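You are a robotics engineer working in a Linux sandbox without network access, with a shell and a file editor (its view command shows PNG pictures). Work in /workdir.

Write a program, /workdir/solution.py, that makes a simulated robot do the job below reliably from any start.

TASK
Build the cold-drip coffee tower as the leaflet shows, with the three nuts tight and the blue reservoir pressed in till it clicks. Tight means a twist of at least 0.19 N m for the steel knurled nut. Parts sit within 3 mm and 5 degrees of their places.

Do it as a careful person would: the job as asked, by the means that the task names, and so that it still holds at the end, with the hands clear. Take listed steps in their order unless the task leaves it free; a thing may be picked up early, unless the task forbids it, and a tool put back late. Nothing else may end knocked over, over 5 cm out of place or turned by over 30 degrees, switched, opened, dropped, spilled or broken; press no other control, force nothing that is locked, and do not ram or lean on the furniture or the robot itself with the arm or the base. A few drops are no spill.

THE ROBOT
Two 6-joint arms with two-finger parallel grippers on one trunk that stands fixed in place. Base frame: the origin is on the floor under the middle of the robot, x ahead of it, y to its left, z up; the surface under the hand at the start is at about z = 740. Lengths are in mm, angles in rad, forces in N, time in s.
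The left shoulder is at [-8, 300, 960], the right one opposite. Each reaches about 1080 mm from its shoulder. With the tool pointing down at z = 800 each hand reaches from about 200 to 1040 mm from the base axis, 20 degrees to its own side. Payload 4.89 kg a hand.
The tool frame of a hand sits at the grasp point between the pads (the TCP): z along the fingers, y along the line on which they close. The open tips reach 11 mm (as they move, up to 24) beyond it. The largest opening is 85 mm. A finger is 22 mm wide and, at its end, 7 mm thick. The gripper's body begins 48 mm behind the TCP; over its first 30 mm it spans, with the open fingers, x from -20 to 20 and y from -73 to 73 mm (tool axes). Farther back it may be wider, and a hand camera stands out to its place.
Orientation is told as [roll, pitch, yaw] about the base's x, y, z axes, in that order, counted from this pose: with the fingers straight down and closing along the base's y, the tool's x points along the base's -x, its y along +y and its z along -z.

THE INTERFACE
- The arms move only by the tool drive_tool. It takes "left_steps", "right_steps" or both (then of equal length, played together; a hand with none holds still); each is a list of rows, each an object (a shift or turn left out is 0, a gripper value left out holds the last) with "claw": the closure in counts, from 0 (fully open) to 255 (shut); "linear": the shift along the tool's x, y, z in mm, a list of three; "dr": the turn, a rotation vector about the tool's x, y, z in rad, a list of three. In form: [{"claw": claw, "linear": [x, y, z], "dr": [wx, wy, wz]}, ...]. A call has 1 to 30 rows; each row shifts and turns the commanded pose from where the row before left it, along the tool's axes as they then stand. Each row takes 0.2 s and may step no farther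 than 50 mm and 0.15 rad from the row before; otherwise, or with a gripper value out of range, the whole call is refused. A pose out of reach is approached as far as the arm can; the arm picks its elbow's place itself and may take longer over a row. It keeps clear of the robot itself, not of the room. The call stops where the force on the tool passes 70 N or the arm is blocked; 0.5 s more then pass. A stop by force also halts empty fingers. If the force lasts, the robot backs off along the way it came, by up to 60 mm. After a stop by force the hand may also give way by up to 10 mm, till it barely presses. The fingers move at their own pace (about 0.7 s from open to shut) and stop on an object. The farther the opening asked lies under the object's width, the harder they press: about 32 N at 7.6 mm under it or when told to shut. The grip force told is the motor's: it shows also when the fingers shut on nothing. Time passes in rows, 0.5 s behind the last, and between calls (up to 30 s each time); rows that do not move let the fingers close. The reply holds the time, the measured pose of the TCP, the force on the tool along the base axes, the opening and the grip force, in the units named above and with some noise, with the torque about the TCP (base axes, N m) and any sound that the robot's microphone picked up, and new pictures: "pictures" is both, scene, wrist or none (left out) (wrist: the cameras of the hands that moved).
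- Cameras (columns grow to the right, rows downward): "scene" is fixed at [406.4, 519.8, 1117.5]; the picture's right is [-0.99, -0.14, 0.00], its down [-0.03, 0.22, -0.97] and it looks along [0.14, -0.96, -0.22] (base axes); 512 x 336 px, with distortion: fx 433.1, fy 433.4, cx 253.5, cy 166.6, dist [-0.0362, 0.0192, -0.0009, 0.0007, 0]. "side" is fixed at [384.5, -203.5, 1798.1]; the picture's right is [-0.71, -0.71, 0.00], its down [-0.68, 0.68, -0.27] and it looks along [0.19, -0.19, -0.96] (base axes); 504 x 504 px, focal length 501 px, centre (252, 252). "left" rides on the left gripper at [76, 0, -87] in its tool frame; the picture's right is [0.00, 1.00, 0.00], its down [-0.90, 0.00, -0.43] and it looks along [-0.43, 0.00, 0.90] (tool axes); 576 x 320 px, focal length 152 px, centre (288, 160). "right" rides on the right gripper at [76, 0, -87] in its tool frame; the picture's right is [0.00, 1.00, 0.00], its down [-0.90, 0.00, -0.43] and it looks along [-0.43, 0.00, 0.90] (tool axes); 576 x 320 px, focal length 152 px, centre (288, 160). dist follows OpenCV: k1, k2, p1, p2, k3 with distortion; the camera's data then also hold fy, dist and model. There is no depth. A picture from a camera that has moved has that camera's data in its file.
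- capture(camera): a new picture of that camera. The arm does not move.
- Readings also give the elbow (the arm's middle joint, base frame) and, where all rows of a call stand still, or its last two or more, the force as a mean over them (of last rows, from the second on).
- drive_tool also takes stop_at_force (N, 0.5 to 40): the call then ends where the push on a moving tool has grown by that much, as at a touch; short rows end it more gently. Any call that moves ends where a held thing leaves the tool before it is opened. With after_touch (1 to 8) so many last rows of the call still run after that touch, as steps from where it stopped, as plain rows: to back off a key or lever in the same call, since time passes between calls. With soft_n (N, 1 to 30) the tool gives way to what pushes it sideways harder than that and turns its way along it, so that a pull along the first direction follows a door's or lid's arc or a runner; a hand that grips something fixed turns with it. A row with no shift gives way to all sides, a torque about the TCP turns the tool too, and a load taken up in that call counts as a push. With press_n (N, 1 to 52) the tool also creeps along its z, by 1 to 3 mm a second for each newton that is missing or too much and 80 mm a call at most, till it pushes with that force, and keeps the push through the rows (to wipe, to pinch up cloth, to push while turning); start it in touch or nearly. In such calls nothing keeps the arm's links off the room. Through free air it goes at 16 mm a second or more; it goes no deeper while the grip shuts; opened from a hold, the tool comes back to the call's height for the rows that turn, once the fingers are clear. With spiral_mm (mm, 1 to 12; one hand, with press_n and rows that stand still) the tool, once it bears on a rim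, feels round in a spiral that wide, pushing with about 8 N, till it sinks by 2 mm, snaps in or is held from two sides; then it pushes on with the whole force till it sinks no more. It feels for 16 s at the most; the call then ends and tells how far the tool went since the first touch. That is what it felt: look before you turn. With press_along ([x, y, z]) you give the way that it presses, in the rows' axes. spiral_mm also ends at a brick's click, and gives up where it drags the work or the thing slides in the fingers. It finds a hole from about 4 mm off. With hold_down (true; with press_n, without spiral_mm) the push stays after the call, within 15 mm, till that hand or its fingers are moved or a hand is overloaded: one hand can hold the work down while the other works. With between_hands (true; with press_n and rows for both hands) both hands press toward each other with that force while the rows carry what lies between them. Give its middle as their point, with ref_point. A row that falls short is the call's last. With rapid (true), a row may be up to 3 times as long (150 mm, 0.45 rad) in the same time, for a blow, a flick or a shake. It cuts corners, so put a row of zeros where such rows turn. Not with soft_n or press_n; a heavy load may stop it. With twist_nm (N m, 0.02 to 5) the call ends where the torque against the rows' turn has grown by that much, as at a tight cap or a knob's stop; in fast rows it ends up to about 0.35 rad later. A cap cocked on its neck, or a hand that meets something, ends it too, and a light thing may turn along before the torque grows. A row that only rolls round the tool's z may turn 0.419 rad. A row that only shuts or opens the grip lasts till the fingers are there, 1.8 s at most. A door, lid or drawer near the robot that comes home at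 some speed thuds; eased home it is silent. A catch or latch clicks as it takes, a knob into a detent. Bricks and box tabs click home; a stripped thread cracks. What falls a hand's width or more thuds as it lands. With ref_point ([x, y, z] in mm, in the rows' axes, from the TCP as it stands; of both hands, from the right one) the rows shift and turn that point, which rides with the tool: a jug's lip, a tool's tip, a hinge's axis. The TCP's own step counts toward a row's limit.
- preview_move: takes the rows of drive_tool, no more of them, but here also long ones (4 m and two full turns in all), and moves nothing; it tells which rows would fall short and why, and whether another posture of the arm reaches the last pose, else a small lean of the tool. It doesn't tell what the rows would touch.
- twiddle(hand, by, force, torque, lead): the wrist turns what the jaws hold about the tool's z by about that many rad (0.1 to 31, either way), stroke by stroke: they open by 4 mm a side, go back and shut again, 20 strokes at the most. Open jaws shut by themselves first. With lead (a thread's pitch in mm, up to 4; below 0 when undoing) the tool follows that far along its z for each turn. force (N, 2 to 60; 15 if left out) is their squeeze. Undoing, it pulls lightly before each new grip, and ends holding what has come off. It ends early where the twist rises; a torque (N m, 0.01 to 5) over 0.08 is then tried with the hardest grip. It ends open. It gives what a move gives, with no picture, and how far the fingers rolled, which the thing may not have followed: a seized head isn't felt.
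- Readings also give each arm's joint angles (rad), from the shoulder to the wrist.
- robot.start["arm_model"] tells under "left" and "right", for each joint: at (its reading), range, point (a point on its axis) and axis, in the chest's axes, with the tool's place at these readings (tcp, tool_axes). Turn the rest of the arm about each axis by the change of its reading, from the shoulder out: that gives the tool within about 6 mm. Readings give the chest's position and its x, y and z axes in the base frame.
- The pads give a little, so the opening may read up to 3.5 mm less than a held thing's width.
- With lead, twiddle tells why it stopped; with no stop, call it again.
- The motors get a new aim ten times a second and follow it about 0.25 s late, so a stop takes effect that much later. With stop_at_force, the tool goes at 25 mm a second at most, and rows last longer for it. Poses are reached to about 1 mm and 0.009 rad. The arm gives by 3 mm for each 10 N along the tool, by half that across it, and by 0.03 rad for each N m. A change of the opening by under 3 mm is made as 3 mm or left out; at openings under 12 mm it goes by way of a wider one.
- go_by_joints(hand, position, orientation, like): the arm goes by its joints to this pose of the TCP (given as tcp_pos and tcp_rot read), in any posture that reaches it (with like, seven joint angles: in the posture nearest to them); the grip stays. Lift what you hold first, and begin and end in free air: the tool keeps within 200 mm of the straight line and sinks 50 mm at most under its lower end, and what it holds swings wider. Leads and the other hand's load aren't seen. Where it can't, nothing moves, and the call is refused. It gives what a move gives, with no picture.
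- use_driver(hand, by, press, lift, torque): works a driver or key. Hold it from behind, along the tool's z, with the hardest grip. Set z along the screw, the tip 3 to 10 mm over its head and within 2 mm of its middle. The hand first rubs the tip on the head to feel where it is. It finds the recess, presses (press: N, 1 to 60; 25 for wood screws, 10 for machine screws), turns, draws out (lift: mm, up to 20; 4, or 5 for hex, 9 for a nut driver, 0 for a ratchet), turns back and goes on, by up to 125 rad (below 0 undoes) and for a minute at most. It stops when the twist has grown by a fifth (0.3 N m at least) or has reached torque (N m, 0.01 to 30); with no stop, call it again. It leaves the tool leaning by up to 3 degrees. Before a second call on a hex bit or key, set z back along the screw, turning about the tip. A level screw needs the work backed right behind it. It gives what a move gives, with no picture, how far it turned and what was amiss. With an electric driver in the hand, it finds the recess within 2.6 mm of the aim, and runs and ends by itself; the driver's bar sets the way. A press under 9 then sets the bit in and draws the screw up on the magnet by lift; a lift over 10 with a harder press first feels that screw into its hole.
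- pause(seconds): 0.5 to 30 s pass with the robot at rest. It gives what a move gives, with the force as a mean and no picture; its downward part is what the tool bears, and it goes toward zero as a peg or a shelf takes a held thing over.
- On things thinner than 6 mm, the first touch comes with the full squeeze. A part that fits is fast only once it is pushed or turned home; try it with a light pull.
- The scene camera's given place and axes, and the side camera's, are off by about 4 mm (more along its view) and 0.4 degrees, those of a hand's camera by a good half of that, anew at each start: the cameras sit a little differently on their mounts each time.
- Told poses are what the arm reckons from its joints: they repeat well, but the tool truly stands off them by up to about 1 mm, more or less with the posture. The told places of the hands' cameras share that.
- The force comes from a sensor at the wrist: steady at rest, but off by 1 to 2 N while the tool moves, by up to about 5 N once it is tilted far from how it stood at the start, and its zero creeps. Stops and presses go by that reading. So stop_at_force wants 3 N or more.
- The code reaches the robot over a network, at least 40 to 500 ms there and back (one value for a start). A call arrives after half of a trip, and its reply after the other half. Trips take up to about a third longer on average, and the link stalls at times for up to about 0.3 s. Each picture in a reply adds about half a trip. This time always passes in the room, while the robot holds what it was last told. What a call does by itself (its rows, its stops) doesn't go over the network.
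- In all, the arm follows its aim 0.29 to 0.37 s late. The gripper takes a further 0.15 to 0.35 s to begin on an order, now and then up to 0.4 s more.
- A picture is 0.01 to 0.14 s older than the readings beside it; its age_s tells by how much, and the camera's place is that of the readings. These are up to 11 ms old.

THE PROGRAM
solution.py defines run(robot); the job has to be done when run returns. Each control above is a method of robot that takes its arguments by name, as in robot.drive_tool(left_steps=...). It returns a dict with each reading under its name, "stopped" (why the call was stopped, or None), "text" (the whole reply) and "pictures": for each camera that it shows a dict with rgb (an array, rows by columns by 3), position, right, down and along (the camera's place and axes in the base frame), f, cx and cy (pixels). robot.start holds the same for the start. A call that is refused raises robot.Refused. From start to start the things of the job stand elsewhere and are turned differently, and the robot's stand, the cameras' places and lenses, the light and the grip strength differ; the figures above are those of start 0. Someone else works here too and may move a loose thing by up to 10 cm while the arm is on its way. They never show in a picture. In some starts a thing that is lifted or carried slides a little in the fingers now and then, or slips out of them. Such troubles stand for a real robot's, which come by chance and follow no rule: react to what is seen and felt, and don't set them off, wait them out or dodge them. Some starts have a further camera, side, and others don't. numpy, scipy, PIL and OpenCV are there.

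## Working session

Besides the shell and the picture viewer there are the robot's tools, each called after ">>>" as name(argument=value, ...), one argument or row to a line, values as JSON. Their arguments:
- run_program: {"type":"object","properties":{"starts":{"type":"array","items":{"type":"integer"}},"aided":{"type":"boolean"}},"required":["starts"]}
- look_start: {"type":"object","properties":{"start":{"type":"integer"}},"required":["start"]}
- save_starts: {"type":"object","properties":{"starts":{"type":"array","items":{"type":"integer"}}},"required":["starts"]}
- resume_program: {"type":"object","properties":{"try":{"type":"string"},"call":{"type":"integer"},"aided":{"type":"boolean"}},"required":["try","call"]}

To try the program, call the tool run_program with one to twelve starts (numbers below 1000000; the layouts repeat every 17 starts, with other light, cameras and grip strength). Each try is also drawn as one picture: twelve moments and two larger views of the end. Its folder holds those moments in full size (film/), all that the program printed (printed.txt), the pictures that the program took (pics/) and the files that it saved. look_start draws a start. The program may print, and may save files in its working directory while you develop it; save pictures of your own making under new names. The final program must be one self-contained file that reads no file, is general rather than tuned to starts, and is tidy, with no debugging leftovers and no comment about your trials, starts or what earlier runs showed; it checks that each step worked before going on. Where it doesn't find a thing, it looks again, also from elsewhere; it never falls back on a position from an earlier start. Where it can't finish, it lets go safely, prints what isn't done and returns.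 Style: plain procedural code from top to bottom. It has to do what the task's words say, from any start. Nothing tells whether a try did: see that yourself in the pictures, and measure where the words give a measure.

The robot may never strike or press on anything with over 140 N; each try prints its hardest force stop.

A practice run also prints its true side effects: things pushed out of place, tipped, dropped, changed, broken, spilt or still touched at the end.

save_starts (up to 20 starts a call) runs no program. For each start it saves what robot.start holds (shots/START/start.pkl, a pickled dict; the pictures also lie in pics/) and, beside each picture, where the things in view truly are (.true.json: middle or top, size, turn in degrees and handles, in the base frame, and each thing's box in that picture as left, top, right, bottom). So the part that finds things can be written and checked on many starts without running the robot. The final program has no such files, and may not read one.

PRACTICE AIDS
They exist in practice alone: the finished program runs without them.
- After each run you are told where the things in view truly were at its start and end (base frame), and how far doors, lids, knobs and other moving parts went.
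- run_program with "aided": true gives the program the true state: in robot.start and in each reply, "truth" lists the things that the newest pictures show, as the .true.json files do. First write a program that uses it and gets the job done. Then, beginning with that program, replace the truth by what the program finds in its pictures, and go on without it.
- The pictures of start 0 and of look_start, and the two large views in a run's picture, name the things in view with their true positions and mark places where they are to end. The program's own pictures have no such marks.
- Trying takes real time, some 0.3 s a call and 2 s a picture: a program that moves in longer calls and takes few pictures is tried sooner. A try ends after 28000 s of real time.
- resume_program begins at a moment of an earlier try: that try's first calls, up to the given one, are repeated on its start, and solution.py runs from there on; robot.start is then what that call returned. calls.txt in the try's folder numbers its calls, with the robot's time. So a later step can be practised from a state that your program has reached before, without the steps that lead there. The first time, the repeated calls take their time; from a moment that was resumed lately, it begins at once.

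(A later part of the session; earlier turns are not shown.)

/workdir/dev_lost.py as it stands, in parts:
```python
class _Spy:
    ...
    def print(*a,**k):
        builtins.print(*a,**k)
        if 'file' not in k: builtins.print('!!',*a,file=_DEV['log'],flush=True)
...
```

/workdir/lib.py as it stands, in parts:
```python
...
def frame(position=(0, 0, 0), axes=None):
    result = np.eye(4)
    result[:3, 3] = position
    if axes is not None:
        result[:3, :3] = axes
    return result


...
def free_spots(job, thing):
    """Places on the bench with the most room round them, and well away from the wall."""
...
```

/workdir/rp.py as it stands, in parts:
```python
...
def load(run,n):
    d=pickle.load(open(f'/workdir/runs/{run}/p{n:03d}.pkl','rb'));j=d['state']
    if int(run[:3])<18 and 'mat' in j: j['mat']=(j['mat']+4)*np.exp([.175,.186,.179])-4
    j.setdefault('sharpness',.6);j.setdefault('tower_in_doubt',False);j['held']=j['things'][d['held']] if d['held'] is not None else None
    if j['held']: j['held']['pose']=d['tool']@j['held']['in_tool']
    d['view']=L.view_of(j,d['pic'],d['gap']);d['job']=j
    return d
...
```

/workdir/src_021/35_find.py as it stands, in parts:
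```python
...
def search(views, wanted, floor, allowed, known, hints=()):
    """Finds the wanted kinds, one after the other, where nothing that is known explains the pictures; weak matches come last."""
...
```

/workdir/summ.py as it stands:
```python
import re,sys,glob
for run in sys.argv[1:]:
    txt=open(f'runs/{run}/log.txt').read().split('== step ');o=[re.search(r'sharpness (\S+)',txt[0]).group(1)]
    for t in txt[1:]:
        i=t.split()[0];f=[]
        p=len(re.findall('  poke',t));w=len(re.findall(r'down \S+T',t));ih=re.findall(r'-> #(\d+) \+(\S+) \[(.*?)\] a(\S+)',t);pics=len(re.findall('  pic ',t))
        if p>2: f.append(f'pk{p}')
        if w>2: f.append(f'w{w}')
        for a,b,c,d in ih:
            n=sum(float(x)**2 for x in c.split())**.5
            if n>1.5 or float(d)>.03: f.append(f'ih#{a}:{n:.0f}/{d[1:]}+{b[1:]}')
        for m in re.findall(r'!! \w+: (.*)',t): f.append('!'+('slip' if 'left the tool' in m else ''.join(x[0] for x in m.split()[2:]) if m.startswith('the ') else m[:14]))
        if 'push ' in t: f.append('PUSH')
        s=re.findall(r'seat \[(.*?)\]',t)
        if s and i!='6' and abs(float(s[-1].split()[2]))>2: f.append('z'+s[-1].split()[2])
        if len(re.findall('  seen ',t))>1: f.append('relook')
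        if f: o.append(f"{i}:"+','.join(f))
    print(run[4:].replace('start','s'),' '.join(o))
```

>>> run_program(
  starts=[82,83,84,85,86,87,88,89,90,91],
  aided=true,
)

```text
start 82: the program ran to its end; ended at 1986 s after 774 calls; force stops 0; side effects: none; picture: runs/022_start82/film.png
truly, at the start (base frame, mm): coffee carafe middle [439.0, -358.0, 776.0], turned 158.0 degrees; copper sleeve middle [311.0, -477.0, 794.0], turned -98.0 degrees; copper sleeve middle [304.0, -524.0, 794.0], turned -98.0 degrees; copper sleeve middle [297.0, -570.0, 794.0], turned -98.0 degrees; three-armed plate middle [748.0, -240.0, 746.0], turned -83.0 degrees; copper sleeve middle [365.0, -485.0, 794.0], turned -98.0 degrees; copper sleeve middle [358.0, -532.0, 794.0], turned -98.0 degrees; copper sleeve middle [351.0, -578.0, 794.0], turned -98.0 degrees; three-armed plate middle [746.0, -393.0, 746.0], turned -95.0 degrees; grounds cylinder middle [433.0, -460.0, 771.0], turned 69.0 degrees; white stone filter middle [514.0, -569.0, 757.0], turned -83.0 degrees; black drip spreader middle [382.0, -251.0, 749.0], turned 24.0 degrees; brass dripper middle [778.0, -574.0, 761.0], turned -125.0 degrees; walnut reservoir cover middle [528.0, -463.0, 754.0], turned 179.0 degrees; steel knurled nut middle [799.0, -500.0, 749.0], turned 24.0 degrees; steel knurled nut middle [707.0, -512.0, 749.0], turned -50.0 degrees
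truly, at the end (base frame, mm): coffee carafe middle [583.0, -245.0, 790.0], turned 170.0 degrees; copper sleeve middle [638.0, -244.0, 804.0], turned 8.0 degrees; copper sleeve middle [555.0, -196.0, 900.0], turned 51.0 degrees; copper sleeve middle [554.0, -196.0, 804.0], turned 69.0 degrees; three-armed plate middle [596.0, -244.0, 852.0], turned -90.0 degrees; copper sleeve middle [554.0, -293.0, 804.0], turned -10.0 degrees; copper sleeve middle [639.0, -244.0, 900.0], turned -57.0 degrees; copper sleeve middle [555.0, -293.0, 900.0], turned -18.0 degrees; three-armed plate middle [598.0, -244.0, 948.0], turned -90.0 degrees; grounds cylinder middle [583.0, -244.0, 873.0], turned 99.0 degrees; white stone filter middle [583.0, -244.0, 879.0], turned -100.0 degrees; black drip spreader middle [582.0, -244.0, 907.0], turned 24.0 degrees; brass dripper middle [584.0, -244.0, 951.0], turned -50.0 degrees; walnut reservoir cover middle [584.0, -244.0, 1046.0], turned -166.0 degrees; steel knurled nut middle [555.0, -196.0, 963.0], turned 56.0 degrees; steel knurled nut middle [639.0, -245.0, 963.0], turned -48.0 degrees
carafe: the carafe is not between the fingers
nut: stopped in row 7 (right hand): the held thing left the tool; the commanded pose is now the measured one
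nut: stopped in row 8 (right hand): the held thing left the tool; the commanded pose is now the measured one
The tower is built.

start 83: the program ran to its end; ended at 1925 s after 705 calls; force stops 0; side effects: none; picture: runs/022_start83/film.png
truly, at the start (base frame, mm): coffee carafe middle [496.0, -264.0, 776.0], turned 127.0 degrees; copper sleeve middle [444.0, -452.0, 794.0], turned -80.0 degrees; copper sleeve middle [452.0, -498.0, 794.0], turned -80.0 degrees; copper sleeve middle [460.0, -544.0, 794.0], turned -80.0 degrees; three-armed plate middle [906.0, -181.0, 746.0], turned -105.0 degrees; copper sleeve middle [498.0, -442.0, 794.0], turned -80.0 degrees; copper sleeve middle [506.0, -489.0, 794.0], turned -80.0 degrees; copper sleeve middle [514.0, -535.0, 794.0], turned -80.0 degrees; three-armed plate middle [908.0, -385.0, 746.0], turned 105.0 degrees; grounds cylinder middle [859.0, -330.0, 771.0], turned -82.0 degrees; white stone filter middle [610.0, -351.0, 757.0], turned -160.0 degrees; black drip spreader middle [654.0, -541.0, 749.0], turned 16.0 degrees; brass dripper middle [722.0, -513.0, 761.0], turned 161.0 degrees; walnut reservoir cover middle [698.0, -441.0, 754.0], turned -85.0 degrees; steel knurled nut middle [590.0, -531.0, 749.0], turned -13.0 degrees; steel knurled nut middle [705.0, -349.0, 749.0], turned -135.0 degrees
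truly, at the end (base frame, mm): coffee carafe middle [733.0, -194.0, 790.0], turned -119.0 degrees; copper sleeve middle [705.0, -242.0, 804.0], turned -23.0 degrees; copper sleeve middle [789.0, -195.0, 900.0], turned -7.0 degrees; copper sleeve middle [789.0, -195.0, 804.0], turned 68.0 degrees; three-armed plate middle [747.0, -194.0, 852.0], turned -91.0 degrees; copper sleeve middle [706.0, -146.0, 900.0], turned -52.0 degrees; copper sleeve middle [705.0, -243.0, 900.0], turned 5.0 degrees; copper sleeve middle [706.0, -145.0, 804.0], turned 8.0 degrees; three-armed plate middle [726.0, -207.0, 948.0], turned 150.0 degrees; grounds cylinder middle [734.0, -194.0, 873.0], turned -80.0 degrees; white stone filter middle [734.0, -194.0, 879.0], turned -162.0 degrees; black drip spreader middle [734.0, -194.0, 907.0], turned 120.0 degrees; brass dripper middle [734.0, -194.0, 951.0], turned -121.0 degrees; walnut reservoir cover middle [735.0, -194.0, 1046.0], turned -41.0 degrees; steel knurled nut middle [705.0, -243.0, 963.0], turned 37.0 degrees; steel knurled nut middle [789.0, -195.0, 963.0], turned -158.0 degrees
carafe: the carafe is not where it was
carafe: stopped in row 4 (right hand): the held thing left the tool; the commanded pose is now the measured one
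The tower is built.

start 84: the program ran to its end; ended at 1863 s after 668 calls; force stops 0; side effects: none; picture: runs/022_start84/film.png
truly, at the start (base frame, mm): coffee carafe middle [739.0, -526.0, 776.0], turned 128.0 degrees; copper sleeve middle [309.0, -479.0, 794.0], turned -97.0 degrees; copper sleeve middle [303.0, -525.0, 794.0], turned -97.0 degrees; copper sleeve middle [296.0, -572.0, 794.0], turned -97.0 degrees; three-armed plate middle [747.0, -232.0, 746.0], turned 91.0 degrees; copper sleeve middle [363.0, -486.0, 794.0], turned -97.0 degrees; copper sleeve middle [357.0, -533.0, 794.0], turned -97.0 degrees; copper sleeve middle [351.0, -579.0, 794.0], turned -97.0 degrees; three-armed plate middle [752.0, -393.0, 746.0], turned 1.0 degrees; grounds cylinder middle [763.0, -323.0, 771.0], turned 30.0 degrees; white stone filter middle [366.0, -314.0, 757.0], turned -137.0 degrees; black drip spreader middle [556.0, -551.0, 749.0], turned -72.0 degrees; brass dripper middle [644.0, -573.0, 763.0], turned -88.0 degrees; walnut reservoir cover middle [509.0, -429.0, 754.0], turned -70.0 degrees; steel knurled nut middle [465.0, -299.0, 749.0], turned 71.0 degrees; steel knurled nut middle [432.0, -468.0, 749.0], turned -32.0 degrees
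truly, at the end (base frame, mm): coffee carafe middle [583.0, -245.0, 790.0], turned -123.0 degrees; copper sleeve middle [639.0, -244.0, 804.0], turned 9.0 degrees; copper sleeve middle [556.0, -294.0, 900.0], turned 37.0 degrees; copper sleeve middle [554.0, -197.0, 804.0], turned 77.0 degrees; three-armed plate middle [577.0, -233.0, 852.0], turned 30.0 degrees; copper sleeve middle [639.0, -244.0, 900.0], turned -66.0 degrees; copper sleeve middle [555.0, -196.0, 900.0], turned -37.0 degrees; copper sleeve middle [555.0, -294.0, 804.0], turned 0.0 degrees; three-armed plate middle [577.0, -233.0, 948.0], turned 31.0 degrees; grounds cylinder middle [584.0, -245.0, 873.0], turned 30.0 degrees; white stone filter middle [585.0, -245.0, 879.0], turned -138.0 degrees; black drip spreader middle [585.0, -244.0, 907.0], turned 33.0 degrees; brass dripper middle [584.0, -244.0, 951.0], turned -43.0 degrees; walnut reservoir cover middle [585.0, -245.0, 1046.0], turned -55.0 degrees; steel knurled nut middle [639.0, -244.0, 963.0], turned 42.0 degrees; steel knurled nut middle [555.0, -197.0, 963.0], turned -13.0 degrees
The tower is built.

start 85: the program ran to its end; ended at 1638 s after 615 calls; force stops 0; side effects: none; picture: runs/022_start85/film.png
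truly, at the start (base frame, mm): coffee carafe middle [478.0, -241.0, 776.0], turned -156.0 degrees; copper sleeve middle [377.0, -506.0, 794.0], turned -100.0 degrees; copper sleeve middle [370.0, -553.0, 794.0], turned -100.0 degrees; copper sleeve middle [362.0, -599.0, 794.0], turned -100.0 degrees; three-armed plate middle [799.0, -274.0, 746.0], turned -4.0 degrees; copper sleeve middle [432.0, -516.0, 794.0], turned -100.0 degrees; copper sleeve middle [424.0, -562.0, 794.0], turned -100.0 degrees; copper sleeve middle [416.0, -608.0, 794.0], turned -100.0 degrees; three-armed plate middle [816.0, -467.0, 746.0], turned -92.0 degrees; grounds cylinder middle [541.0, -438.0, 771.0], turned -109.0 degrees; white stone filter middle [503.0, -530.0, 757.0], turned -71.0 degrees; black drip spreader middle [558.0, -622.0, 749.0], turned -128.0 degrees; brass dripper middle [745.0, -620.0, 761.0], turned 59.0 degrees; walnut reservoir cover middle [586.0, -529.0, 754.0], turned -72.0 degrees; steel knurled nut middle [460.0, -659.0, 749.0], turned 174.0 degrees; steel knurled nut middle [445.0, -380.0, 749.0], turned 60.0 degrees
truly, at the end (base frame, mm): coffee carafe middle [632.0, -294.0, 790.0], turned -156.0 degrees; copper sleeve middle [689.0, -293.0, 804.0], turned -10.0 degrees; copper sleeve middle [605.0, -343.0, 900.0], turned -63.0 degrees; copper sleeve middle [606.0, -343.0, 804.0], turned -9.0 degrees; three-armed plate middle [647.0, -293.0, 852.0], turned -90.0 degrees; copper sleeve middle [689.0, -293.0, 900.0], turned -69.0 degrees; copper sleeve middle [604.0, -246.0, 900.0], turned -60.0 degrees; copper sleeve middle [605.0, -245.0, 804.0], turned -10.0 degrees; three-armed plate middle [647.0, -294.0, 948.0], turned -90.0 degrees;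 grounds cylinder middle [633.0, -294.0, 873.0], turned -94.0 degrees; white stone filter middle [633.0, -295.0, 879.0], turned -38.0 degrees; black drip spreader middle [633.0, -294.0, 907.0], turned -8.0 degrees; brass dripper middle [633.0, -295.0, 951.0], turned 104.0 degrees; walnut reservoir cover middle [633.0, -295.0, 1046.0], turned -42.0 degrees; steel knurled nut middle [606.0, -343.0, 963.0], turned 175.0 degrees; steel knurled nut middle [689.0, -294.0, 963.0], turned 42.0 degrees
The tower is built.

start 86: the program ran to its end; ended at 1957 s after 743 calls; force stops 0; side effects: none; picture: runs/022_start86/film.png
truly, at the start (base frame, mm): coffee carafe middle [398.0, -250.0, 776.0], turned -30.0 degrees; copper sleeve middle [253.0, -434.0, 794.0], turned -91.0 degrees; copper sleeve middle [252.0, -481.0, 794.0], turned -91.0 degrees; copper sleeve middle [251.0, -528.0, 794.0], turned -91.0 degrees; three-armed plate middle [699.0, -196.0, 746.0], turned -74.0 degrees; copper sleeve middle [308.0, -435.0, 794.0], turned -91.0 degrees; copper sleeve middle [307.0, -482.0, 794.0], turned -91.0 degrees; copper sleeve middle [306.0, -528.0, 794.0], turned -91.0 degrees; three-armed plate middle [696.0, -376.0, 746.0], turned -83.0 degrees; grounds cylinder middle [683.0, -451.0, 771.0], turned 136.0 degrees; white stone filter middle [252.0, -303.0, 757.0], turned -92.0 degrees; black drip spreader middle [510.0, -481.0, 749.0], turned -58.0 degrees; brass dripper middle [722.0, -531.0, 761.0], turned 4.0 degrees; walnut reservoir cover middle [508.0, -325.0, 754.0], turned -26.0 degrees; steel knurled nut middle [430.0, -459.0, 749.0], turned -22.0 degrees; steel knurled nut middle [485.0, -405.0, 749.0], turned -117.0 degrees
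truly, at the end (base frame, mm): coffee carafe middle [532.0, -194.0, 790.0], turned -33.0 degrees; copper sleeve middle [505.0, -146.0, 804.0], turned 81.0 degrees; copper sleeve middle [505.0, -243.0, 900.0], turned -62.0 degrees; copper sleeve middle [505.0, -146.0, 900.0], turned 78.0 degrees; three-armed plate middle [548.0, -194.0, 852.0], turned -90.0 degrees; copper sleeve middle [589.0, -194.0, 900.0], turned 43.0 degrees; copper sleeve middle [505.0, -243.0, 804.0], turned 31.0 degrees; copper sleeve middle [589.0, -194.0, 804.0], turned 114.0 degrees; three-armed plate middle [548.0, -194.0, 948.0], turned -90.0 degrees; grounds cylinder middle [534.0, -194.0, 873.0], turned -119.0 degrees; white stone filter middle [534.0, -194.0, 879.0], turned 121.0 degrees; black drip spreader middle [534.0, -193.0, 907.0], turned 51.0 degrees; brass dripper middle [533.0, -195.0, 951.0], turned 93.0 degrees; walnut reservoir cover middle [534.0, -195.0, 1046.0], turned 20.0 degrees; steel knurled nut middle [505.0, -243.0, 963.0], turned -21.0 degrees; steel knurled nut middle [505.0, -146.0, 963.0], turned -114.0 degrees
carafe: the carafe has shifted so that the hand has no room
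plate: stopped in row 6 (right hand): the held thing left the tool; the commanded pose is now the measured one
The tower is built.

start 87: the program ran to its end; ended at 3483 s after 1412 calls; force stops 0; side effects: none; picture: runs/022_start87/film.png
truly, at the start (base frame, mm): coffee carafe middle [569.0, -391.0, 776.0], turned 98.0 degrees; copper sleeve middle [471.0, -501.0, 794.0], turned -77.0 degrees; copper sleeve middle [482.0, -547.0, 794.0], turned -77.0 degrees; copper sleeve middle [492.0, -593.0, 794.0], turned -77.0 degrees; three-armed plate middle [890.0, -211.0, 746.0], turned -89.0 degrees; copper sleeve middle [525.0, -489.0, 794.0], turned -77.0 degrees; copper sleeve middle [535.0, -535.0, 794.0], turned -77.0 degrees; copper sleeve middle [546.0, -581.0, 794.0], turned -77.0 degrees; three-armed plate middle [903.0, -419.0, 746.0], turned -86.0 degrees; grounds cylinder middle [903.0, -299.0, 771.0], turned -165.0 degrees; white stone filter middle [614.0, -170.0, 757.0], turned 12.0 degrees; black drip spreader middle [697.0, -574.0, 749.0], turned -103.0 degrees; brass dripper middle [888.0, -591.0, 757.0], turned 10.0 degrees; walnut reservoir cover middle [667.0, -417.0, 754.0], turned 148.0 degrees; steel knurled nut middle [598.0, -587.0, 749.0], turned -149.0 degrees; steel knurled nut middle [605.0, -497.0, 749.0], turned -128.0 degrees
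truly, at the end (base frame, mm): coffee carafe middle [732.0, -244.0, 790.0], turned 113.0 degrees; copper sleeve middle [705.0, -196.0, 804.0], turned -31.0 degrees; copper sleeve middle [790.0, -244.0, 900.0], turned -33.0 degrees; copper sleeve middle [705.0, -293.0, 804.0], turned -19.0 degrees; three-armed plate middle [748.0, -244.0, 948.0], turned -90.0 degrees; copper sleeve middle [705.0, -195.0, 900.0], turned -33.0 degrees; copper sleeve middle [706.0, -293.0, 900.0], turned -31.0 degrees; copper sleeve middle [789.0, -244.0, 804.0], turned -7.0 degrees; three-armed plate middle [747.0, -244.0, 852.0], turned -90.0 degrees; grounds cylinder middle [734.0, -244.0, 873.0], turned -160.0 degrees; white stone filter middle [734.0, -244.0, 879.0], turned -4.0 degrees; black drip spreader middle [734.0, -244.0, 907.0], turned -27.0 degrees; brass dripper middle [888.0, -591.0, 757.0], turned 10.0 degrees; walnut reservoir cover middle [667.0, -417.0, 754.0], turned 148.0 degrees; steel knurled nut middle [-107.0, -201.0, 55.0], turned -32.0 degrees; steel knurled nut middle [705.0, -196.0, 963.0], turned -125.0 degrees
nut: stopped in row 18 (right hand): the held thing left the tool; the commanded pose is now the measured one
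nut: no nut is to be found
nut: no nut is to be found
nut: no nut is to be found
nut: no nut is to be found
nut: no nut is to be found
nut: no nut is to be found
nut: no nut is to be found
CRASH SystemExit('dev abort')

start 88: the program ran to its end; ended at 1899 s after 657 calls; force stops 0; side effects: none; picture: runs/022_start88/film.png
truly, at the start (base frame, mm): coffee carafe middle [669.0, -321.0, 776.0], turned -177.0 degrees; copper sleeve middle [444.0, -443.0, 794.0], turned -85.0 degrees; copper sleeve middle [449.0, -489.0, 794.0], turned -85.0 degrees; copper sleeve middle [453.0, -536.0, 794.0], turned -85.0 degrees; three-armed plate middle [887.0, -179.0, 746.0], turned -97.0 degrees; copper sleeve middle [499.0, -437.0, 794.0], turned -85.0 degrees; copper sleeve middle [503.0, -484.0, 794.0], turned -85.0 degrees; copper sleeve middle [508.0, -531.0, 794.0], turned -85.0 degrees; three-armed plate middle [892.0, -332.0, 746.0], turned -95.0 degrees; grounds cylinder middle [749.0, -314.0, 781.0], turned -90.0 degrees; white stone filter middle [531.0, -157.0, 757.0], turned 81.0 degrees; black drip spreader middle [653.0, -528.0, 749.0], turned 109.0 degrees; brass dripper middle [877.0, -458.0, 761.0], turned 97.0 degrees; walnut reservoir cover middle [580.0, -418.0, 754.0], turned 166.0 degrees; steel knurled nut middle [659.0, -440.0, 749.0], turned -102.0 degrees; steel knurled nut middle [474.0, -272.0, 749.0], turned -155.0 degrees
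truly, at the end (base frame, mm): coffee carafe middle [731.0, -195.0, 790.0], turned -176.0 degrees; copper sleeve middle [705.0, -147.0, 900.0], turned -52.0 degrees; copper sleeve middle [789.0, -194.0, 804.0], turned 71.0 degrees; copper sleeve middle [705.0, -147.0, 804.0], turned -4.0 degrees; three-armed plate middle [746.0, -196.0, 852.0], turned -90.0 degrees; copper sleeve middle [704.0, -244.0, 900.0], turned -54.0 degrees; copper sleeve middle [788.0, -195.0, 900.0], turned -7.0 degrees; copper sleeve middle [705.0, -244.0, 804.0], turned -18.0 degrees; three-armed plate middle [746.0, -195.0, 948.0], turned -90.0 degrees; grounds cylinder middle [732.0, -196.0, 873.0], turned -90.0 degrees; white stone filter middle [732.0, -196.0, 879.0], turned 65.0 degrees; black drip spreader middle [732.0, -196.0, 907.0], turned -171.0 degrees; brass dripper middle [732.0, -196.0, 951.0], turned 173.0 degrees; walnut reservoir cover middle [733.0, -196.0, 1046.0], turned -164.0 degrees; steel knurled nut middle [789.0, -195.0, 963.0], turned -94.0 degrees; steel knurled nut middle [704.0, -243.0, 963.0], turned 174.0 degrees
nut: the nut is not between the fingers
The tower is built.

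start 89: the program ran to its end; ended at 1816 s after 688 calls; force stops 0; side effects: none; picture: runs/022_start89/film.png
truly, at the start (base frame, mm): coffee carafe middle [499.0, -341.0, 776.0], turned -93.0 degrees; copper sleeve middle [247.0, -438.0, 794.0], turned -85.0 degrees; copper sleeve middle [252.0, -485.0, 794.0], turned -85.0 degrees; copper sleeve middle [256.0, -532.0, 794.0], turned -85.0 degrees; three-armed plate middle [707.0, -180.0, 746.0], turned -83.0 degrees; copper sleeve middle [302.0, -433.0, 794.0], turned -85.0 degrees; copper sleeve middle [306.0, -480.0, 794.0], turned -85.0 degrees; copper sleeve middle [311.0, -527.0, 794.0], turned -85.0 degrees; three-armed plate middle [685.0, -385.0, 746.0], turned -90.0 degrees; grounds cylinder middle [720.0, -500.0, 771.0], turned -175.0 degrees; white stone filter middle [308.0, -359.0, 757.0], turned -106.0 degrees; black drip spreader middle [493.0, -473.0, 749.0], turned -75.0 degrees; brass dripper middle [551.0, -551.0, 761.0], turned 102.0 degrees; walnut reservoir cover middle [382.0, -511.0, 754.0], turned 29.0 degrees; steel knurled nut middle [432.0, -383.0, 749.0], turned -16.0 degrees; steel knurled nut middle [527.0, -408.0, 749.0], turned -4.0 degrees
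truly, at the end (base frame, mm): coffee carafe middle [532.0, -195.0, 790.0], turned -94.0 degrees; copper sleeve middle [505.0, -244.0, 804.0], turned 80.0 degrees; copper sleeve middle [504.0, -146.0, 900.0], turned -54.0 degrees; copper sleeve middle [588.0, -194.0, 804.0], turned 152.0 degrees; three-armed plate middle [547.0, -195.0, 948.0], turned -89.0 degrees; copper sleeve middle [505.0, -244.0, 900.0], turned -55.0 degrees; copper sleeve middle [589.0, -194.0, 900.0], turned 95.0 degrees; copper sleeve middle [504.0, -147.0, 804.0], turned 66.0 degrees; three-armed plate middle [547.0, -195.0, 852.0], turned -90.0 degrees; grounds cylinder middle [533.0, -196.0, 873.0], turned -117.0 degrees; white stone filter middle [533.0, -197.0, 879.0], turned 13.0 degrees; black drip spreader middle [533.0, -195.0, 907.0], turned 15.0 degrees; brass dripper middle [533.0, -195.0, 951.0], turned -167.0 degrees; walnut reservoir cover middle [533.0, -196.0, 1046.0], turned 120.0 degrees; steel knurled nut middle [504.0, -147.0, 963.0], turned -22.0 degrees; steel knurled nut middle [589.0, -194.0, 963.0], turned 0.0 degrees
carafe: the carafe is not where it was
The tower is built.

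start 90: the program ran to its end; ended at 1673 s after 619 calls; force stops 0; side effects: none; picture: runs/022_start90/film.png
truly, at the start (base frame, mm): coffee carafe middle [750.0, -364.0, 776.0], turned -96.0 degrees; copper sleeve middle [502.0, -424.0, 794.0], turned -98.0 degrees; copper sleeve middle [496.0, -471.0, 794.0], turned -98.0 degrees; copper sleeve middle [489.0, -517.0, 794.0], turned -98.0 degrees; three-armed plate middle [958.0, -205.0, 746.0], turned -92.0 degrees; copper sleeve middle [557.0, -432.0, 794.0], turned -98.0 degrees; copper sleeve middle [550.0, -478.0, 794.0], turned -98.0 degrees; copper sleeve middle [544.0, -525.0, 794.0], turned -98.0 degrees; three-armed plate middle [956.0, -381.0, 746.0], turned -95.0 degrees; grounds cylinder middle [906.0, -437.0, 783.0], turned -53.0 degrees; white stone filter middle [649.0, -167.0, 757.0], turned 114.0 degrees; black drip spreader middle [628.0, -509.0, 749.0], turned 150.0 degrees; brass dripper middle [749.0, -475.0, 761.0], turned 110.0 degrees; walnut reservoir cover middle [566.0, -326.0, 754.0], turned -66.0 degrees; steel knurled nut middle [676.0, -363.0, 749.0], turned -59.0 degrees; steel knurled nut middle [478.0, -280.0, 749.0], turned 21.0 degrees
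truly, at the end (base frame, mm): coffee carafe middle [784.0, -196.0, 790.0], turned -95.0 degrees; copper sleeve middle [840.0, -195.0, 900.0], turned -66.0 degrees; copper sleeve middle [839.0, -196.0, 804.0], turned -82.0 degrees; copper sleeve middle [755.0, -148.0, 804.0], turned 7.0 degrees; three-armed plate middle [798.0, -196.0, 852.0], turned -89.0 degrees; copper sleeve middle [756.0, -244.0, 900.0], turned -82.0 degrees; copper sleeve middle [755.0, -148.0, 900.0], turned -8.0 degrees; copper sleeve middle [756.0, -246.0, 804.0], turned -15.0 degrees; three-armed plate middle [776.0, -185.0, 948.0], turned 30.0 degrees; grounds cylinder middle [784.0, -196.0, 873.0], turned 52.0 degrees; white stone filter middle [784.0, -196.0, 879.0], turned 101.0 degrees; black drip spreader middle [785.0, -196.0, 907.0], turned -104.0 degrees; brass dripper middle [784.0, -197.0, 951.0], turned 159.0 degrees; walnut reservoir cover middle [785.0, -197.0, 1046.0], turned -65.0 degrees; steel knurled nut middle [756.0, -245.0, 963.0], turned -96.0 degrees; steel knurled nut middle [755.0, -148.0, 963.0], turned 10.0 degrees
The tower is built.

start 91: the program ran to its end; ended at 2187 s after 722 calls; force stops 0; side effects: none; picture: runs/022_start91/film.png
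truly, at the start (base frame, mm): coffee carafe middle [697.0, -342.0, 776.0], turned -92.0 degrees; copper sleeve middle [470.0, -439.0, 794.0], turned -95.0 degrees; copper sleeve middle [465.0, -485.0, 794.0], turned -95.0 degrees; copper sleeve middle [461.0, -532.0, 794.0], turned -95.0 degrees; three-armed plate middle [912.0, -240.0, 746.0], turned -83.0 degrees; copper sleeve middle [524.0, -444.0, 794.0], turned -95.0 degrees; copper sleeve middle [520.0, -491.0, 794.0], turned -95.0 degrees; copper sleeve middle [516.0, -537.0, 794.0], turned -95.0 degrees; three-armed plate middle [903.0, -409.0, 746.0], turned -173.0 degrees; grounds cylinder middle [568.0, -240.0, 771.0], turned 123.0 degrees; white stone filter middle [485.0, -234.0, 757.0], turned 168.0 degrees; black drip spreader middle [646.0, -518.0, 749.0], turned 121.0 degrees; brass dripper middle [588.0, -433.0, 761.0], turned -42.0 degrees; walnut reservoir cover middle [568.0, -329.0, 754.0], turned -83.0 degrees; steel knurled nut middle [902.0, -537.0, 749.0], turned 126.0 degrees; steel knurled nut middle [408.0, -432.0, 749.0], turned 179.0 degrees
truly, at the end (base frame, mm): coffee carafe middle [732.0, -194.0, 790.0], turned -96.0 degrees; copper sleeve middle [704.0, -244.0, 804.0], turned -45.0 degrees; copper sleeve middle [704.0, -244.0, 900.0], turned -36.0 degrees; copper sleeve middle [789.0, -195.0, 804.0], turned 76.0 degrees; three-armed plate middle [726.0, -207.0, 852.0], turned 150.0 degrees; copper sleeve middle [789.0, -195.0, 900.0], turned -65.0 degrees; copper sleeve middle [704.0, -147.0, 900.0], turned -51.0 degrees; copper sleeve middle [705.0, -146.0, 804.0], turned -6.0 degrees; three-armed plate middle [725.0, -207.0, 948.0], turned 149.0 degrees; grounds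 cylinder middle [733.0, -195.0, 873.0], turned 123.0 degrees; white stone filter middle [734.0, -195.0, 879.0], turned 168.0 degrees; black drip spreader middle [733.0, -195.0, 907.0], turned -149.0 degrees; brass dripper middle [733.0, -195.0, 951.0], turned 76.0 degrees; walnut reservoir cover middle [733.0, -195.0, 1046.0], turned -68.0 degrees; steel knurled nut middle [705.0, -243.0, 963.0], turned -164.0 degrees; steel knurled nut middle [705.0, -146.0, 963.0], turned -171.0 degrees
plate: the fingers met something at the plate
nut: stopped in row 12 (right hand): the held thing left the tool; the commanded pose is now the measured one
dripper: stopped in row 6 (right hand): the held thing left the tool; the commanded pose is now the measured one
The tower is built.
```

```bash
cd /workdir; python3 summ.py $(ls runs | grep ^022); awk '/== step 12 /,/== step 15 /' runs/022_start87/log.txt | grep -v "  pic" | head -70
```

```text
s82 0.7 0:!inbtf 1:w3 3:w3 5:pk3,ih#23:3/.09+.00,z2.5 12:!slip,!slip
s83 0.68 0:!inwiw,!slip 3:pk3 4:pk3 5:ih#3:6/.00+.16 11:w5,ih#17:5/.12+.13
s84 0.6 1:w5 11:w3 12:pk3 13:pk3 14:ih#19:2/.08+.07 15:w3
s85 0.7 4:w3,z2.4
s86 0.58 0:ih#27:2/.07+.02,ih#2:3/.01+.07,!hsstthhnr 2:pk3,ih#3:3/.01+.00 4:ih#17:4/.07+.12,!slip 11:w7 13:pk3 15:pk3
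s87 0.65 0:ih#6:13/.01+.14 12:pk3 13:pk3 14:!slip,!no nut is to b,!no nut is to b,!no nut is to b,!no nut is to b,!no nut is to b,!no nut is to b,!no nut is to b,relook
s88 0.53 1:pk3 2:pk3 3:pk3 14:!inbtf
s89 0.62 0:!inwiw 10:pk3,ih#2:2/.01+.01,z-2.3 15:pk3
s90 0.62 3:pk3 16:ih#30:1/.04+.02
s91 0.7 4:!msatp 14:!slip 15:pk4,ih#21:3/.07+.05,!slip,z2.1 16:ih#30:1/.04+.00
== step 12 call 411
nut final 0 10/10 [ 448. -306.  740.] tilt 0 t=849
  confirm 0.57 0.55 0.77 [-0.2 -0.2 -0. ]
  way up 1 0.51 0.37
  confirm 0.51 0.51 0.69 [-0.4 -0.3 -0.1]
  grip gap 23.1 of 24.6 [ 0.55 -0.39  0.31]
  in hand 0.78 [-0.3  0.  -0.2]
  in hand 0.76 [-0.  0. -0.]
  tower 0.65 [-0.3  0.3 -0.5] [0.002 0.002 0.003]
  in hand 0.75 [-0.  0. -0.]
  tower 0.65 [-0.4  0.6 -1. ] [ 0.003  0.003 -0.001]
  feel [-0.5 -0.2  4.1] [-0.3 -0.7  1. ] stopped in row
  poke [-0.6 -0.2 -0.1]
  feel [0.2 0.5 5.5] [1.  0.1 0.6] stopped in row
  poke [1.2 0.4 1.3]
  poke [-1.  -0.4 -4.8]
  feel [ 0.4 -0.2  6.3] [ 0.6 -0.3  0.3] stopped in row
  down 0.7T
  seat [-0.9 -0.4  0.7]
  twiddle [ 789.7 -244.1  986.4] None 18.326 None 35.3
  twiddle [ 789.1 -244.6  984.4] None 15.708 None 35.3
  twiddle [ 790.1 -244.4  982.4] the twist at the wrist rose to the torque asked for 4.189 None 35.3
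  opened 35.3 [ 0.29 -0.26 -0.09]
  tower 0.66 [ 0.3 -0.1 -0.4] [0.    0.002 0.001]
  tower 0.63 [ 0.3 -0.1 -0.4] [0.001 0.002 0.002]
  seen 1.07 rest 0.75 [-0.7  0.  -0.7] 1.1 tilt 0.3
  seated TRUE [-123.5 -173.2 -214. ] t0
== step 13 call 445
nut park 15 10/10 [ 606. -496.  740.] tilt 0 t=1065
  confirm 0.56 0.58 0.60 [-0.3 -0.5 -0. ]
  way up 1 0.57 0.37
  confirm 0.56 0.57 0.44 [-0.5 -0.5 -0.1]
  grip gap 23.1 of 24.6 [0.5  0.39 0.68]
  in hand 0.69 [-0.2  0.1 -0.3]
  in hand 0.74 [0. 0. 0.]
  feel [-0.1 -0.5  5.8] [0.9 0.6 1. ] stopped in row
  opened 37.3 [0.96 0.62 0.74]
nut final 0 10/10 [ 484. -285.  740.] tilt 0 t=1102
  confirm 0.58 0.56 0.73 [ 0.5 -0.1  0.1]
  way up 1 0.56 0.39
  confirm 0.55 0.55 0.64 [ 0.2 -0.1  0. ]
  grip gap 23.1 of 24.6 [ 0.38 -0.02  0.29]
  in hand 0.74 [-0.2  0.  -0.1]
  in hand 0.78 [-0.  0. -0.]
  tower 0.60 [-0.1 -0.2 -0.4] [-0.001  0.002  0.004]
  in hand 0.75 [-0.  0.  0.]
  tower 0.61 [-0.5 -0.3 -0.5] [-0.002  0.003  0.001]
  feel [-0.4  0.2  3.9] [ 0.3 -0.5  0.6] stopped in row
  poke [-0.4  0.2 -0.4]
  feel [-0.1  0.6  5.2] [0.7 0.3 0.9] stopped in row
  poke [1.1 0.6 0.9]
  poke [-0.8 -0.  -3.5]
  feel [-0.1  0.3  7.1] [0.8 0.2 0.5] stopped in row
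  down 0.5T
  seat [-1.1 -0.1  0.5]
  twiddle [ 705.4 -196.2  988.3] None 18.5 None 35.3
  twiddle [ 705.4 -196.   985.2] None 15.708 None 35.3
  twiddle [ 705.4 -196.1  985.1] the twist at the wrist rose to the torque asked for 3.526 None 35.3
  opened 35.3 [ 1.15 -0.4   0.25]
  tower 0.61 [-0.7  0.9  0.5] [-0.001  0.    -0.006]
  tower 0.59 [-0.7  0.9  0.4] [-0.001  0.    -0.006]
  seen 1.14 rest 0.77 [-0.5 -0.3 -0.5] 0.8 tilt 0.3
  seated TRUE [-0.6 -1.1  0. ] t0
== step 14 call 496
nut park 30 9/9 [ 598. -586.  740.] tilt 0 t=1314
  confirm 0.64 0.65 0.60 [-0.5 -0.5  0.1]
  way up 1 0.66 0.38
  confirm 0.70 0.71 0.02 [-0.2 -0.5  0.1]
  grip gap 23.1 of 24.6 [ 0.7  -0.88 -0.54]
  in hand 0.73 [-0.1 -0.1  0. ]
```

View /workdir/runs/022_start87/film.png

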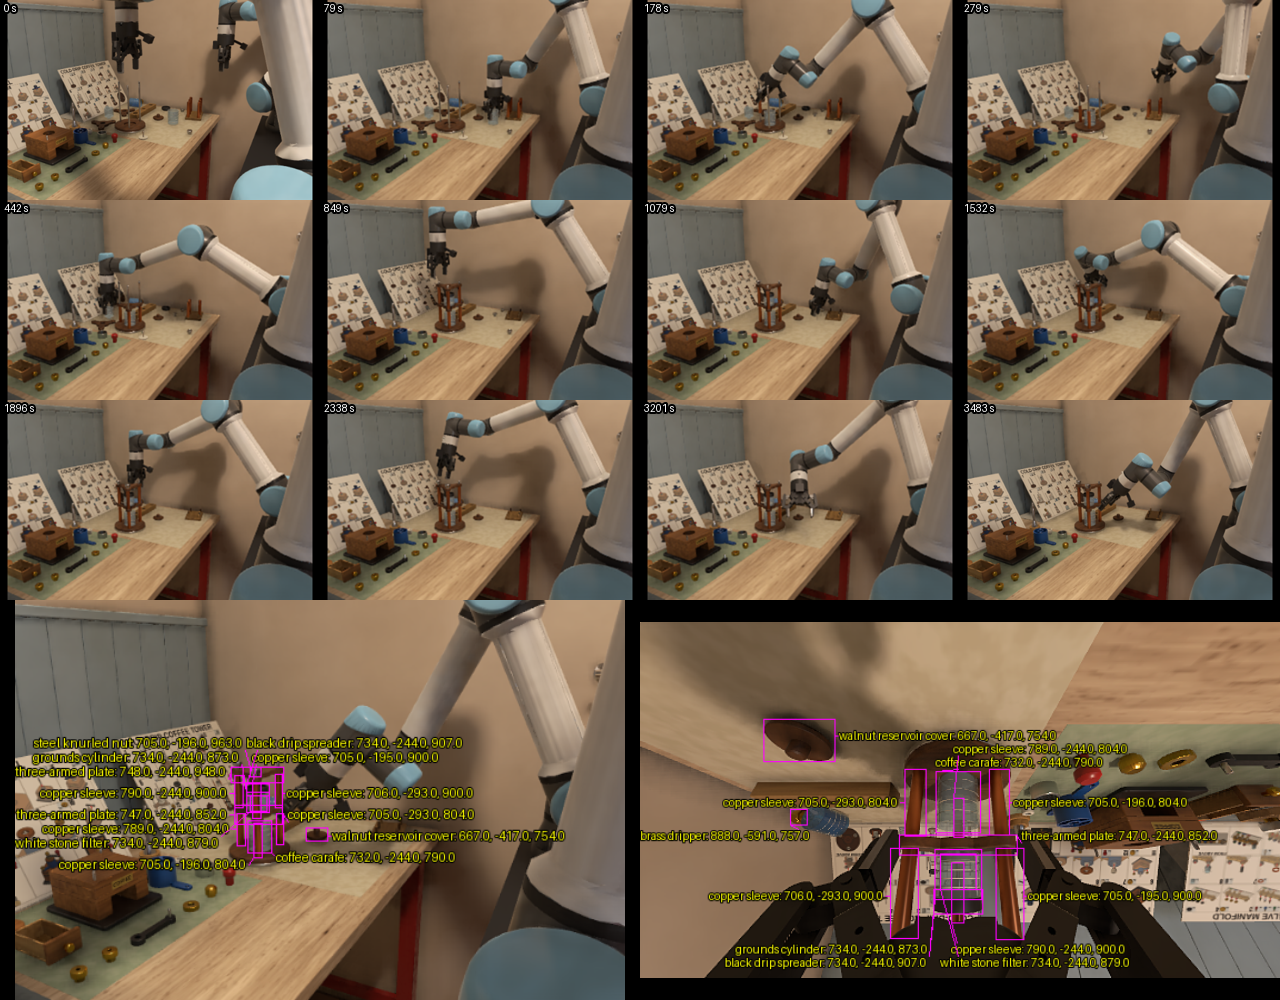

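```bash
cd /workdir && awk '/== step 14 /,/== step 15 /' runs/022_start87/log.txt | head -48; sed -n '505,530p' runs/022_start87/calls.txt | cut -c1-260
```

```text
== step 14 call 496
nut park 30 9/9 [ 598. -586.  740.] tilt 0 t=1314
  pic 110
  confirm 0.64 0.65 0.60 [-0.5 -0.5  0.1]
  pic 111
  way up 1 0.66 0.38
  confirm 0.70 0.71 0.02 [-0.2 -0.5  0.1]
  grip gap 23.1 of 24.6 [ 0.7  -0.88 -0.54]
  pic 112
  in hand 0.73 [-0.1 -0.1  0. ]
!! nut: stopped in row 18 (right hand): the held thing left the tool; the commanded pose is now the measured one
  pic 113
  pic 114
  pic 115
  tower 0.65 [-1.  -0.5  0.1] [-0.     0.006  0.005]
  pic 116
  pic 117
  pic 118
  pic 119
search bar1.21 rac0.94 res1.04t90 dri1.13t90 cov1.15 ['nut']
  pic 120
  pic 121
  pic 122
  pic 123
  pic 124
  pic 125
  pic 126
  pic 127
  pic 128
search bar1.19 rac1.20 res1.10t90 dri1.14t90 cov1.15 nut0.52 []
  pic 129
  pic 130
  pic 131
  pic 132
search bar1.19 rac1.20 res1.10t90 dri1.14t90 cov1.15 ['nut']
  pic 133
  pic 134
  pic 135
  pic 136
  pic 137
  pic 138
  pic 139
  pic 140
  pic 141
search bar1.22 rac1.19 res1.04t90 dri1.14t90 cov1.15 ['nut']
  pic 142
  pic 143
  pic 144
505 1335.0 s drive_tool
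506 1335.1 s capture
507 1339.6 s drive_tool
508 1341.3 s drive_tool
509 1346.9 s drive_tool
510 1348.0 s drive_tool
511 1349.8 s drive_tool
512 1352.2 s drive_tool
513 1352.4 s capture
514 1359.3 s drive_tool
515 1359.4 s capture
516 1366.6 s drive_tool
517 1368.4 s drive_tool
518 1368.6 s capture
519 1370.1 s drive_tool
520 1373.8 s drive_tool
521 1374.0 s capture
522 1380.3 s drive_tool
523 1380.5 s capture
524 1387.4 s drive_tool
525 1387.6 s capture
526 1391.2 s drive_tool
527 1391.3 s capture
528 1393.1 s drive_tool
529 1399.7 s drive_tool
530 1399.8 s capture
```

```bash
cd /workdir && cat > q.py <<'E'
from rp import *
d=load('022_start87',112);j=d['job'];T=d['tool'];print(np.round(T,2))
j['reply']={'right_tcp_pos':T[:3,3],'right_tcp_rot':L.Rotation.from_matrix(T[:3,:3]@L.POINTING_DOWN).as_euler('xyz'),'right_finger_gap':d['gap']};j['aim']=T
h=j['held'];h['pose']=L.frame([598,-586,740]);print(L.free_spots(j,h))
print(load('022_start87',113)['job']['unsure'])
for n in range(113,129):
    e=load('022_start87',n);print(n,[(t['name'][:20],t['centre']) for t in e['truth'] if 'nut' in t['name']])
E
python3 q.py; grep -h -B3 "left the tool" runs/02[0-2]*/log.txt | grep -c "left the tool"; grep -h "left the tool" runs/0{18,19,20,21,22}*/log.txt | sed 's/(right.*//' | sort | uniq -c | sort -k3,3 -k7n
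```

```text
[[   0.44    0.86   -0.25  602.7 ]
 [   0.75   -0.5    -0.43 -579.4 ]
 [  -0.5     0.     -0.87  884.7 ]
 [   0.      0.      0.      1.  ]]
[array([ 483.704, -284.953,  740.   ]), array([ 483.704, -209.953,  740.   ]), array([ 498.704, -359.953,  740.   ]), array([ 483.704, -134.953,  740.   ])]
[ 482.714 -285.724  884.322]
113 [('walnut reservoir cov', [667.0, -417.0, 754.0]), ('steel knurled nut', [-107.0, -201.0, 55.0]), ('steel knurled nut', [705.0, -196.0, 963.0])]
114 [('walnut reservoir cov', [667.0, -417.0, 754.0]), ('steel knurled nut', [-107.0, -201.0, 55.0]), ('steel knurled nut', [705.0, -196.0, 963.0])]
115 [('walnut reservoir cov', [667.0, -417.0, 754.0]), ('steel knurled nut', [-107.0, -201.0, 55.0]), ('steel knurled nut', [705.0, -196.0, 963.0])]
116 [('walnut reservoir cov', [667.0, -417.0, 754.0]), ('steel knurled nut', [-107.0, -201.0, 55.0]), ('steel knurled nut', [705.0, -196.0, 963.0])]
117 [('walnut reservoir cov', [667.0, -417.0, 754.0]), ('steel knurled nut', [-107.0, -201.0, 55.0]), ('steel knurled nut', [705.0, -196.0, 963.0])]
118 [('walnut reservoir cov', [667.0, -417.0, 754.0]), ('steel knurled nut', [-107.0, -201.0, 55.0]), ('steel knurled nut', [705.0, -196.0, 963.0])]
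119 [('walnut reservoir cov', [667.0, -417.0, 754.0]), ('steel knurled nut', [-107.0, -201.0, 55.0]), ('steel knurled nut', [705.0, -196.0, 963.0])]
120 [('walnut reservoir cov', [667.0, -417.0, 754.0]), ('steel knurled nut', [-107.0, -201.0, 55.0]), ('steel knurled nut', [705.0, -196.0, 963.0])]
121 [('walnut reservoir cov', [667.0, -417.0, 754.0]), ('steel knurled nut', [-107.0, -201.0, 55.0]), ('steel knurled nut', [705.0, -196.0, 963.0])]
122 [('walnut reservoir cov', [667.0, -417.0, 754.0]), ('steel knurled nut', [-107.0, -201.0, 55.0]), ('steel knurled nut', [705.0, -196.0, 963.0])]
123 [('walnut reservoir cov', [667.0, -417.0, 754.0]), ('steel knurled nut', [-107.0, -201.0, 55.0]), ('steel knurled nut', [705.0, -196.0, 963.0])]
124 [('walnut reservoir cov', [667.0, -417.0, 754.0]), ('steel knurled nut', [-107.0, -201.0, 55.0]), ('steel knurled nut', [705.0, -196.0, 963.0])]
125 [('walnut reservoir cov', [667.0, -417.0, 754.0]), ('steel knurled nut', [-107.0, -201.0, 55.0]), ('steel knurled nut', [705.0, -196.0, 963.0])]
126 [('walnut reservoir cov', [667.0, -417.0, 754.0]), ('steel knurled nut', [-107.0, -201.0, 55.0]), ('steel knurled nut', [705.0, -196.0, 963.0])]
127 [('walnut reservoir cov', [667.0, -417.0, 754.0]), ('steel knurled nut', [-107.0, -201.0, 55.0]), ('steel knurled nut', [705.0, -196.0, 963.0])]
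128 [('walnut reservoir cov', [667.0, -417.0, 754.0]), ('steel knurled nut', [-107.0, -201.0, 55.0]), ('steel knurled nut', [705.0, -196.0, 963.0])]
20
      1 !! carafe: stopped in row 4 
      1 !! carafe: stopped in row 7 
      1 !! carafe: stopped in row 8 
      1 !! carafe: stopped in row 18 
      1 !! cover: stopped in row 5 
      1 !! cover: stopped in row 8 
      1 !! dripper: stopped in row 6 
      1 !! nut: stopped in row 4 
      2 !! nut: stopped in row 5 
      2 !! nut: stopped in row 6 
      1 !! nut: stopped in row 7 
      5 !! nut: stopped in row 8 
      1 !! nut: stopped in row 10 
      1 !! nut: stopped in row 12 
      1 !! nut: stopped in row 18 
      1 !! plate: stopped in row 3 
      1 !! plate: stopped in row 4 
      2 !! plate: stopped in row 6 
      1 !! sleeve: stopped in row 4 
      2 !! sleeve: stopped in row 5 
      1 !! sleeve: stopped in row 7 
      1 !! sleeve: stopped in row 8 
      1 !! sleeve: stopped in row 10 
      1 !! spreader: stopped in row 2 
      1 !! spreader: stopped in row 5 
      1 !! spreader: stopped in row 10 
```

```bash
cd /workdir && sed -n 24,34p src/35_find.py; grep -n "def on_bench" -A10 src/35_find.py; cat > q.py <<'E'
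from rp import *
import re,glob,os
for run in sorted(os.listdir('runs')):
    if int(run[:3])<17 or not os.path.exists(f'runs/{run}/log.txt'): continue
    lines=open(f'runs/{run}/log.txt').read().split('\n')
    for i,l in enumerate(lines):
        if 'left the tool' in l:
            kind=l.split()[1][:-1];row=l.split()[5]
            nxt=[int(x.split()[1]) for x in lines[i:] if x.startswith('  pic')]
            if not nxt: continue
            try: d=load(run,nxt[0])
            except Exception as e: continue
            u=d['job'].get('unsure');home=d['job']['home']
            f=[x for x in lines[i:] if re.match(kind+r' (final|park)',x)]
            if not f or u is None: print(run,kind,row,'none');continue
            p=np.array(list(map(float,re.search(r'\[(.*?)\]',f[0]).group(1).split())))
            print(run,kind,'row',row,'h',round(u[2]-740),'edge',round(u[0]-home[0]-L.BENCH_FRONT),'moved',round(np.linalg.norm((p-u)[:2])),re.search('tilt \d+',f[0]).group(0))
E
python3 q.py 2>&1 | sort -k2,2
```

```text
LEAST_MATCH, GOOD_MATCH = 0.5, 0.7
# The bench, from where the base is set out: its front edge, the leaflet's foot, the wall and the next kit's near corner.
BENCH_FRONT, LEAFLET_FOOT, WALL, NEIGHBOUR = -350.0, 256.0, -400.0, (-85.0, 127.0)


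def floor_grid(low, high, step):
    x, y = np.meshgrid(np.arange(low[0], high[0], step), np.arange(low[1], high[1], step), indexing="ij")
    return np.stack([x, y, 0 * x + TABLE], -1)


def mat_colour(views, low, high):
42:def on_bench(home, points):
43-    """Which points on the table are within this kit's part of the bench."""
44-    x, y, _ = np.moveaxis(points - home, -1, 0)
45-    return (x > BENCH_FRONT) & (x < LEAFLET_FOOT) & (y > WALL) & (y < np.where(x < NEIGHBOUR[0], 220, NEIGHBOUR[1]))
46-
47-
48-def tell_materials(view, mat, home=None):
49-    """Adds to the view how likely each pixel is to show each material; pale ones are told only against the bench."""
50-    red, green, blue = np.log((view["rgb"] + 4) / (mat + 4)).transpose(2, 0, 1)
51-    tint = np.stack([(red + green + blue) / 3, red - green, green - blue], -1)
52-    odds = {}
/workdir/q.py:17: SyntaxWarning: invalid escape sequence '\d'
  print(run,kind,'row',row,'h',round(u[2]-740),'edge',round(u[0]-home[0]-L.BENCH_FRONT),'moved',round(np.linalg.norm((p-u)[:2])),re.search('tilt \d+',f[0]).group(0))
018_start11 carafe row 7 h 217 edge 182 moved 228 tilt 0
020_start39 carafe 18 none
021_start81 carafe row 8 h 101 edge 520 moved 10 tilt 0
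022_start83 carafe row 4 h 152 edge 190 moved 81 tilt 90
019_start8 cover row 8 h 105 edge 257 moved 4 tilt 0
021_start71 cover row 5 h 72 edge 197 moved 1 tilt 0
022_start91 dripper row 6 h 85 edge 204 moved 12 tilt 90
017_start11 nut row 4 h 228 edge 204 moved 219 tilt 0
017_start11 nut row 4 h 59 edge 276 moved 6 tilt 0
017_start11 nut row 5 h 195 edge 314 moved 200 tilt 0
017_start11 nut row 9 h 114 edge 200 moved 382 tilt 90
018_start15 nut row 5 h 69 edge 322 moved 6 tilt 0
018_start26 nut row 8 h 105 edge 265 moved 1 tilt 0
018_start26 nut row 8 h 112 edge 253 moved 288 tilt 0
018_start26 nut row 8 h 147 edge 255 moved 54 tilt 90
018_start7 nut row 6 h 75 edge 160 moved 132 tilt 0
019_start2 nut row 5 h 68 edge 221 moved 88 tilt 0
021_start39 nut row 10 h 114 edge 45 moved 215 tilt 0
021_start39 nut row 6 h 76 edge 216 moved 220 tilt 0
021_start71 nut row 4 h 165 edge 137 moved 47 tilt 0
021_start71 nut row 8 h 217 edge 256 moved 75 tilt 0
022_start82 nut row 7 h 99 edge 243 moved 392 tilt 0
022_start82 nut row 8 h 124 edge 498 moved 27 tilt 0
022_start87 nut 18 none
022_start91 nut row 12 h 153 edge 475 moved 30 tilt 0
017_start14 plate row 2 h 250 edge 351 moved 182 tilt 0
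017_start2 plate row 8 h 105 edge 506 moved 42 tilt 0
018_start8 plate row 6 h 85 edge 500 moved 17 tilt 0
020_start60 plate row 4 h 221 edge 502 moved 216 tilt 0
021_start56 plate row 3 h 266 edge 434 moved 60 tilt 0
022_start86 plate row 6 h 85 edge 502 moved 29 tilt 0
017_start11 sleeve row 5 h 75 edge 47 moved 109 tilt 0
018_start2 sleeve row 4 h 152 edge 171 moved 87 tilt 0
018_start26 sleeve row 10 h 221 edge 306 moved 54 tilt 0
019_start2 sleeve row 8 h 114 edge 110 moved 48 tilt 0
021_start39 sleeve row 5 h 85 edge 111 moved 72 tilt 0
021_start56 sleeve row 5 h 82 edge 111 moved 0 tilt 0
021_start70 sleeve row 7 h 202 edge 183 moved 42 tilt 0
018_start8 spreader row 10 h 114 edge 163 moved 249 tilt 90
019_start7 spreader row 2 h 26 edge 500 moved 10 tilt 0
021_start70 spreader row 5 h 194 edge 139 moved 54 tilt 0
```

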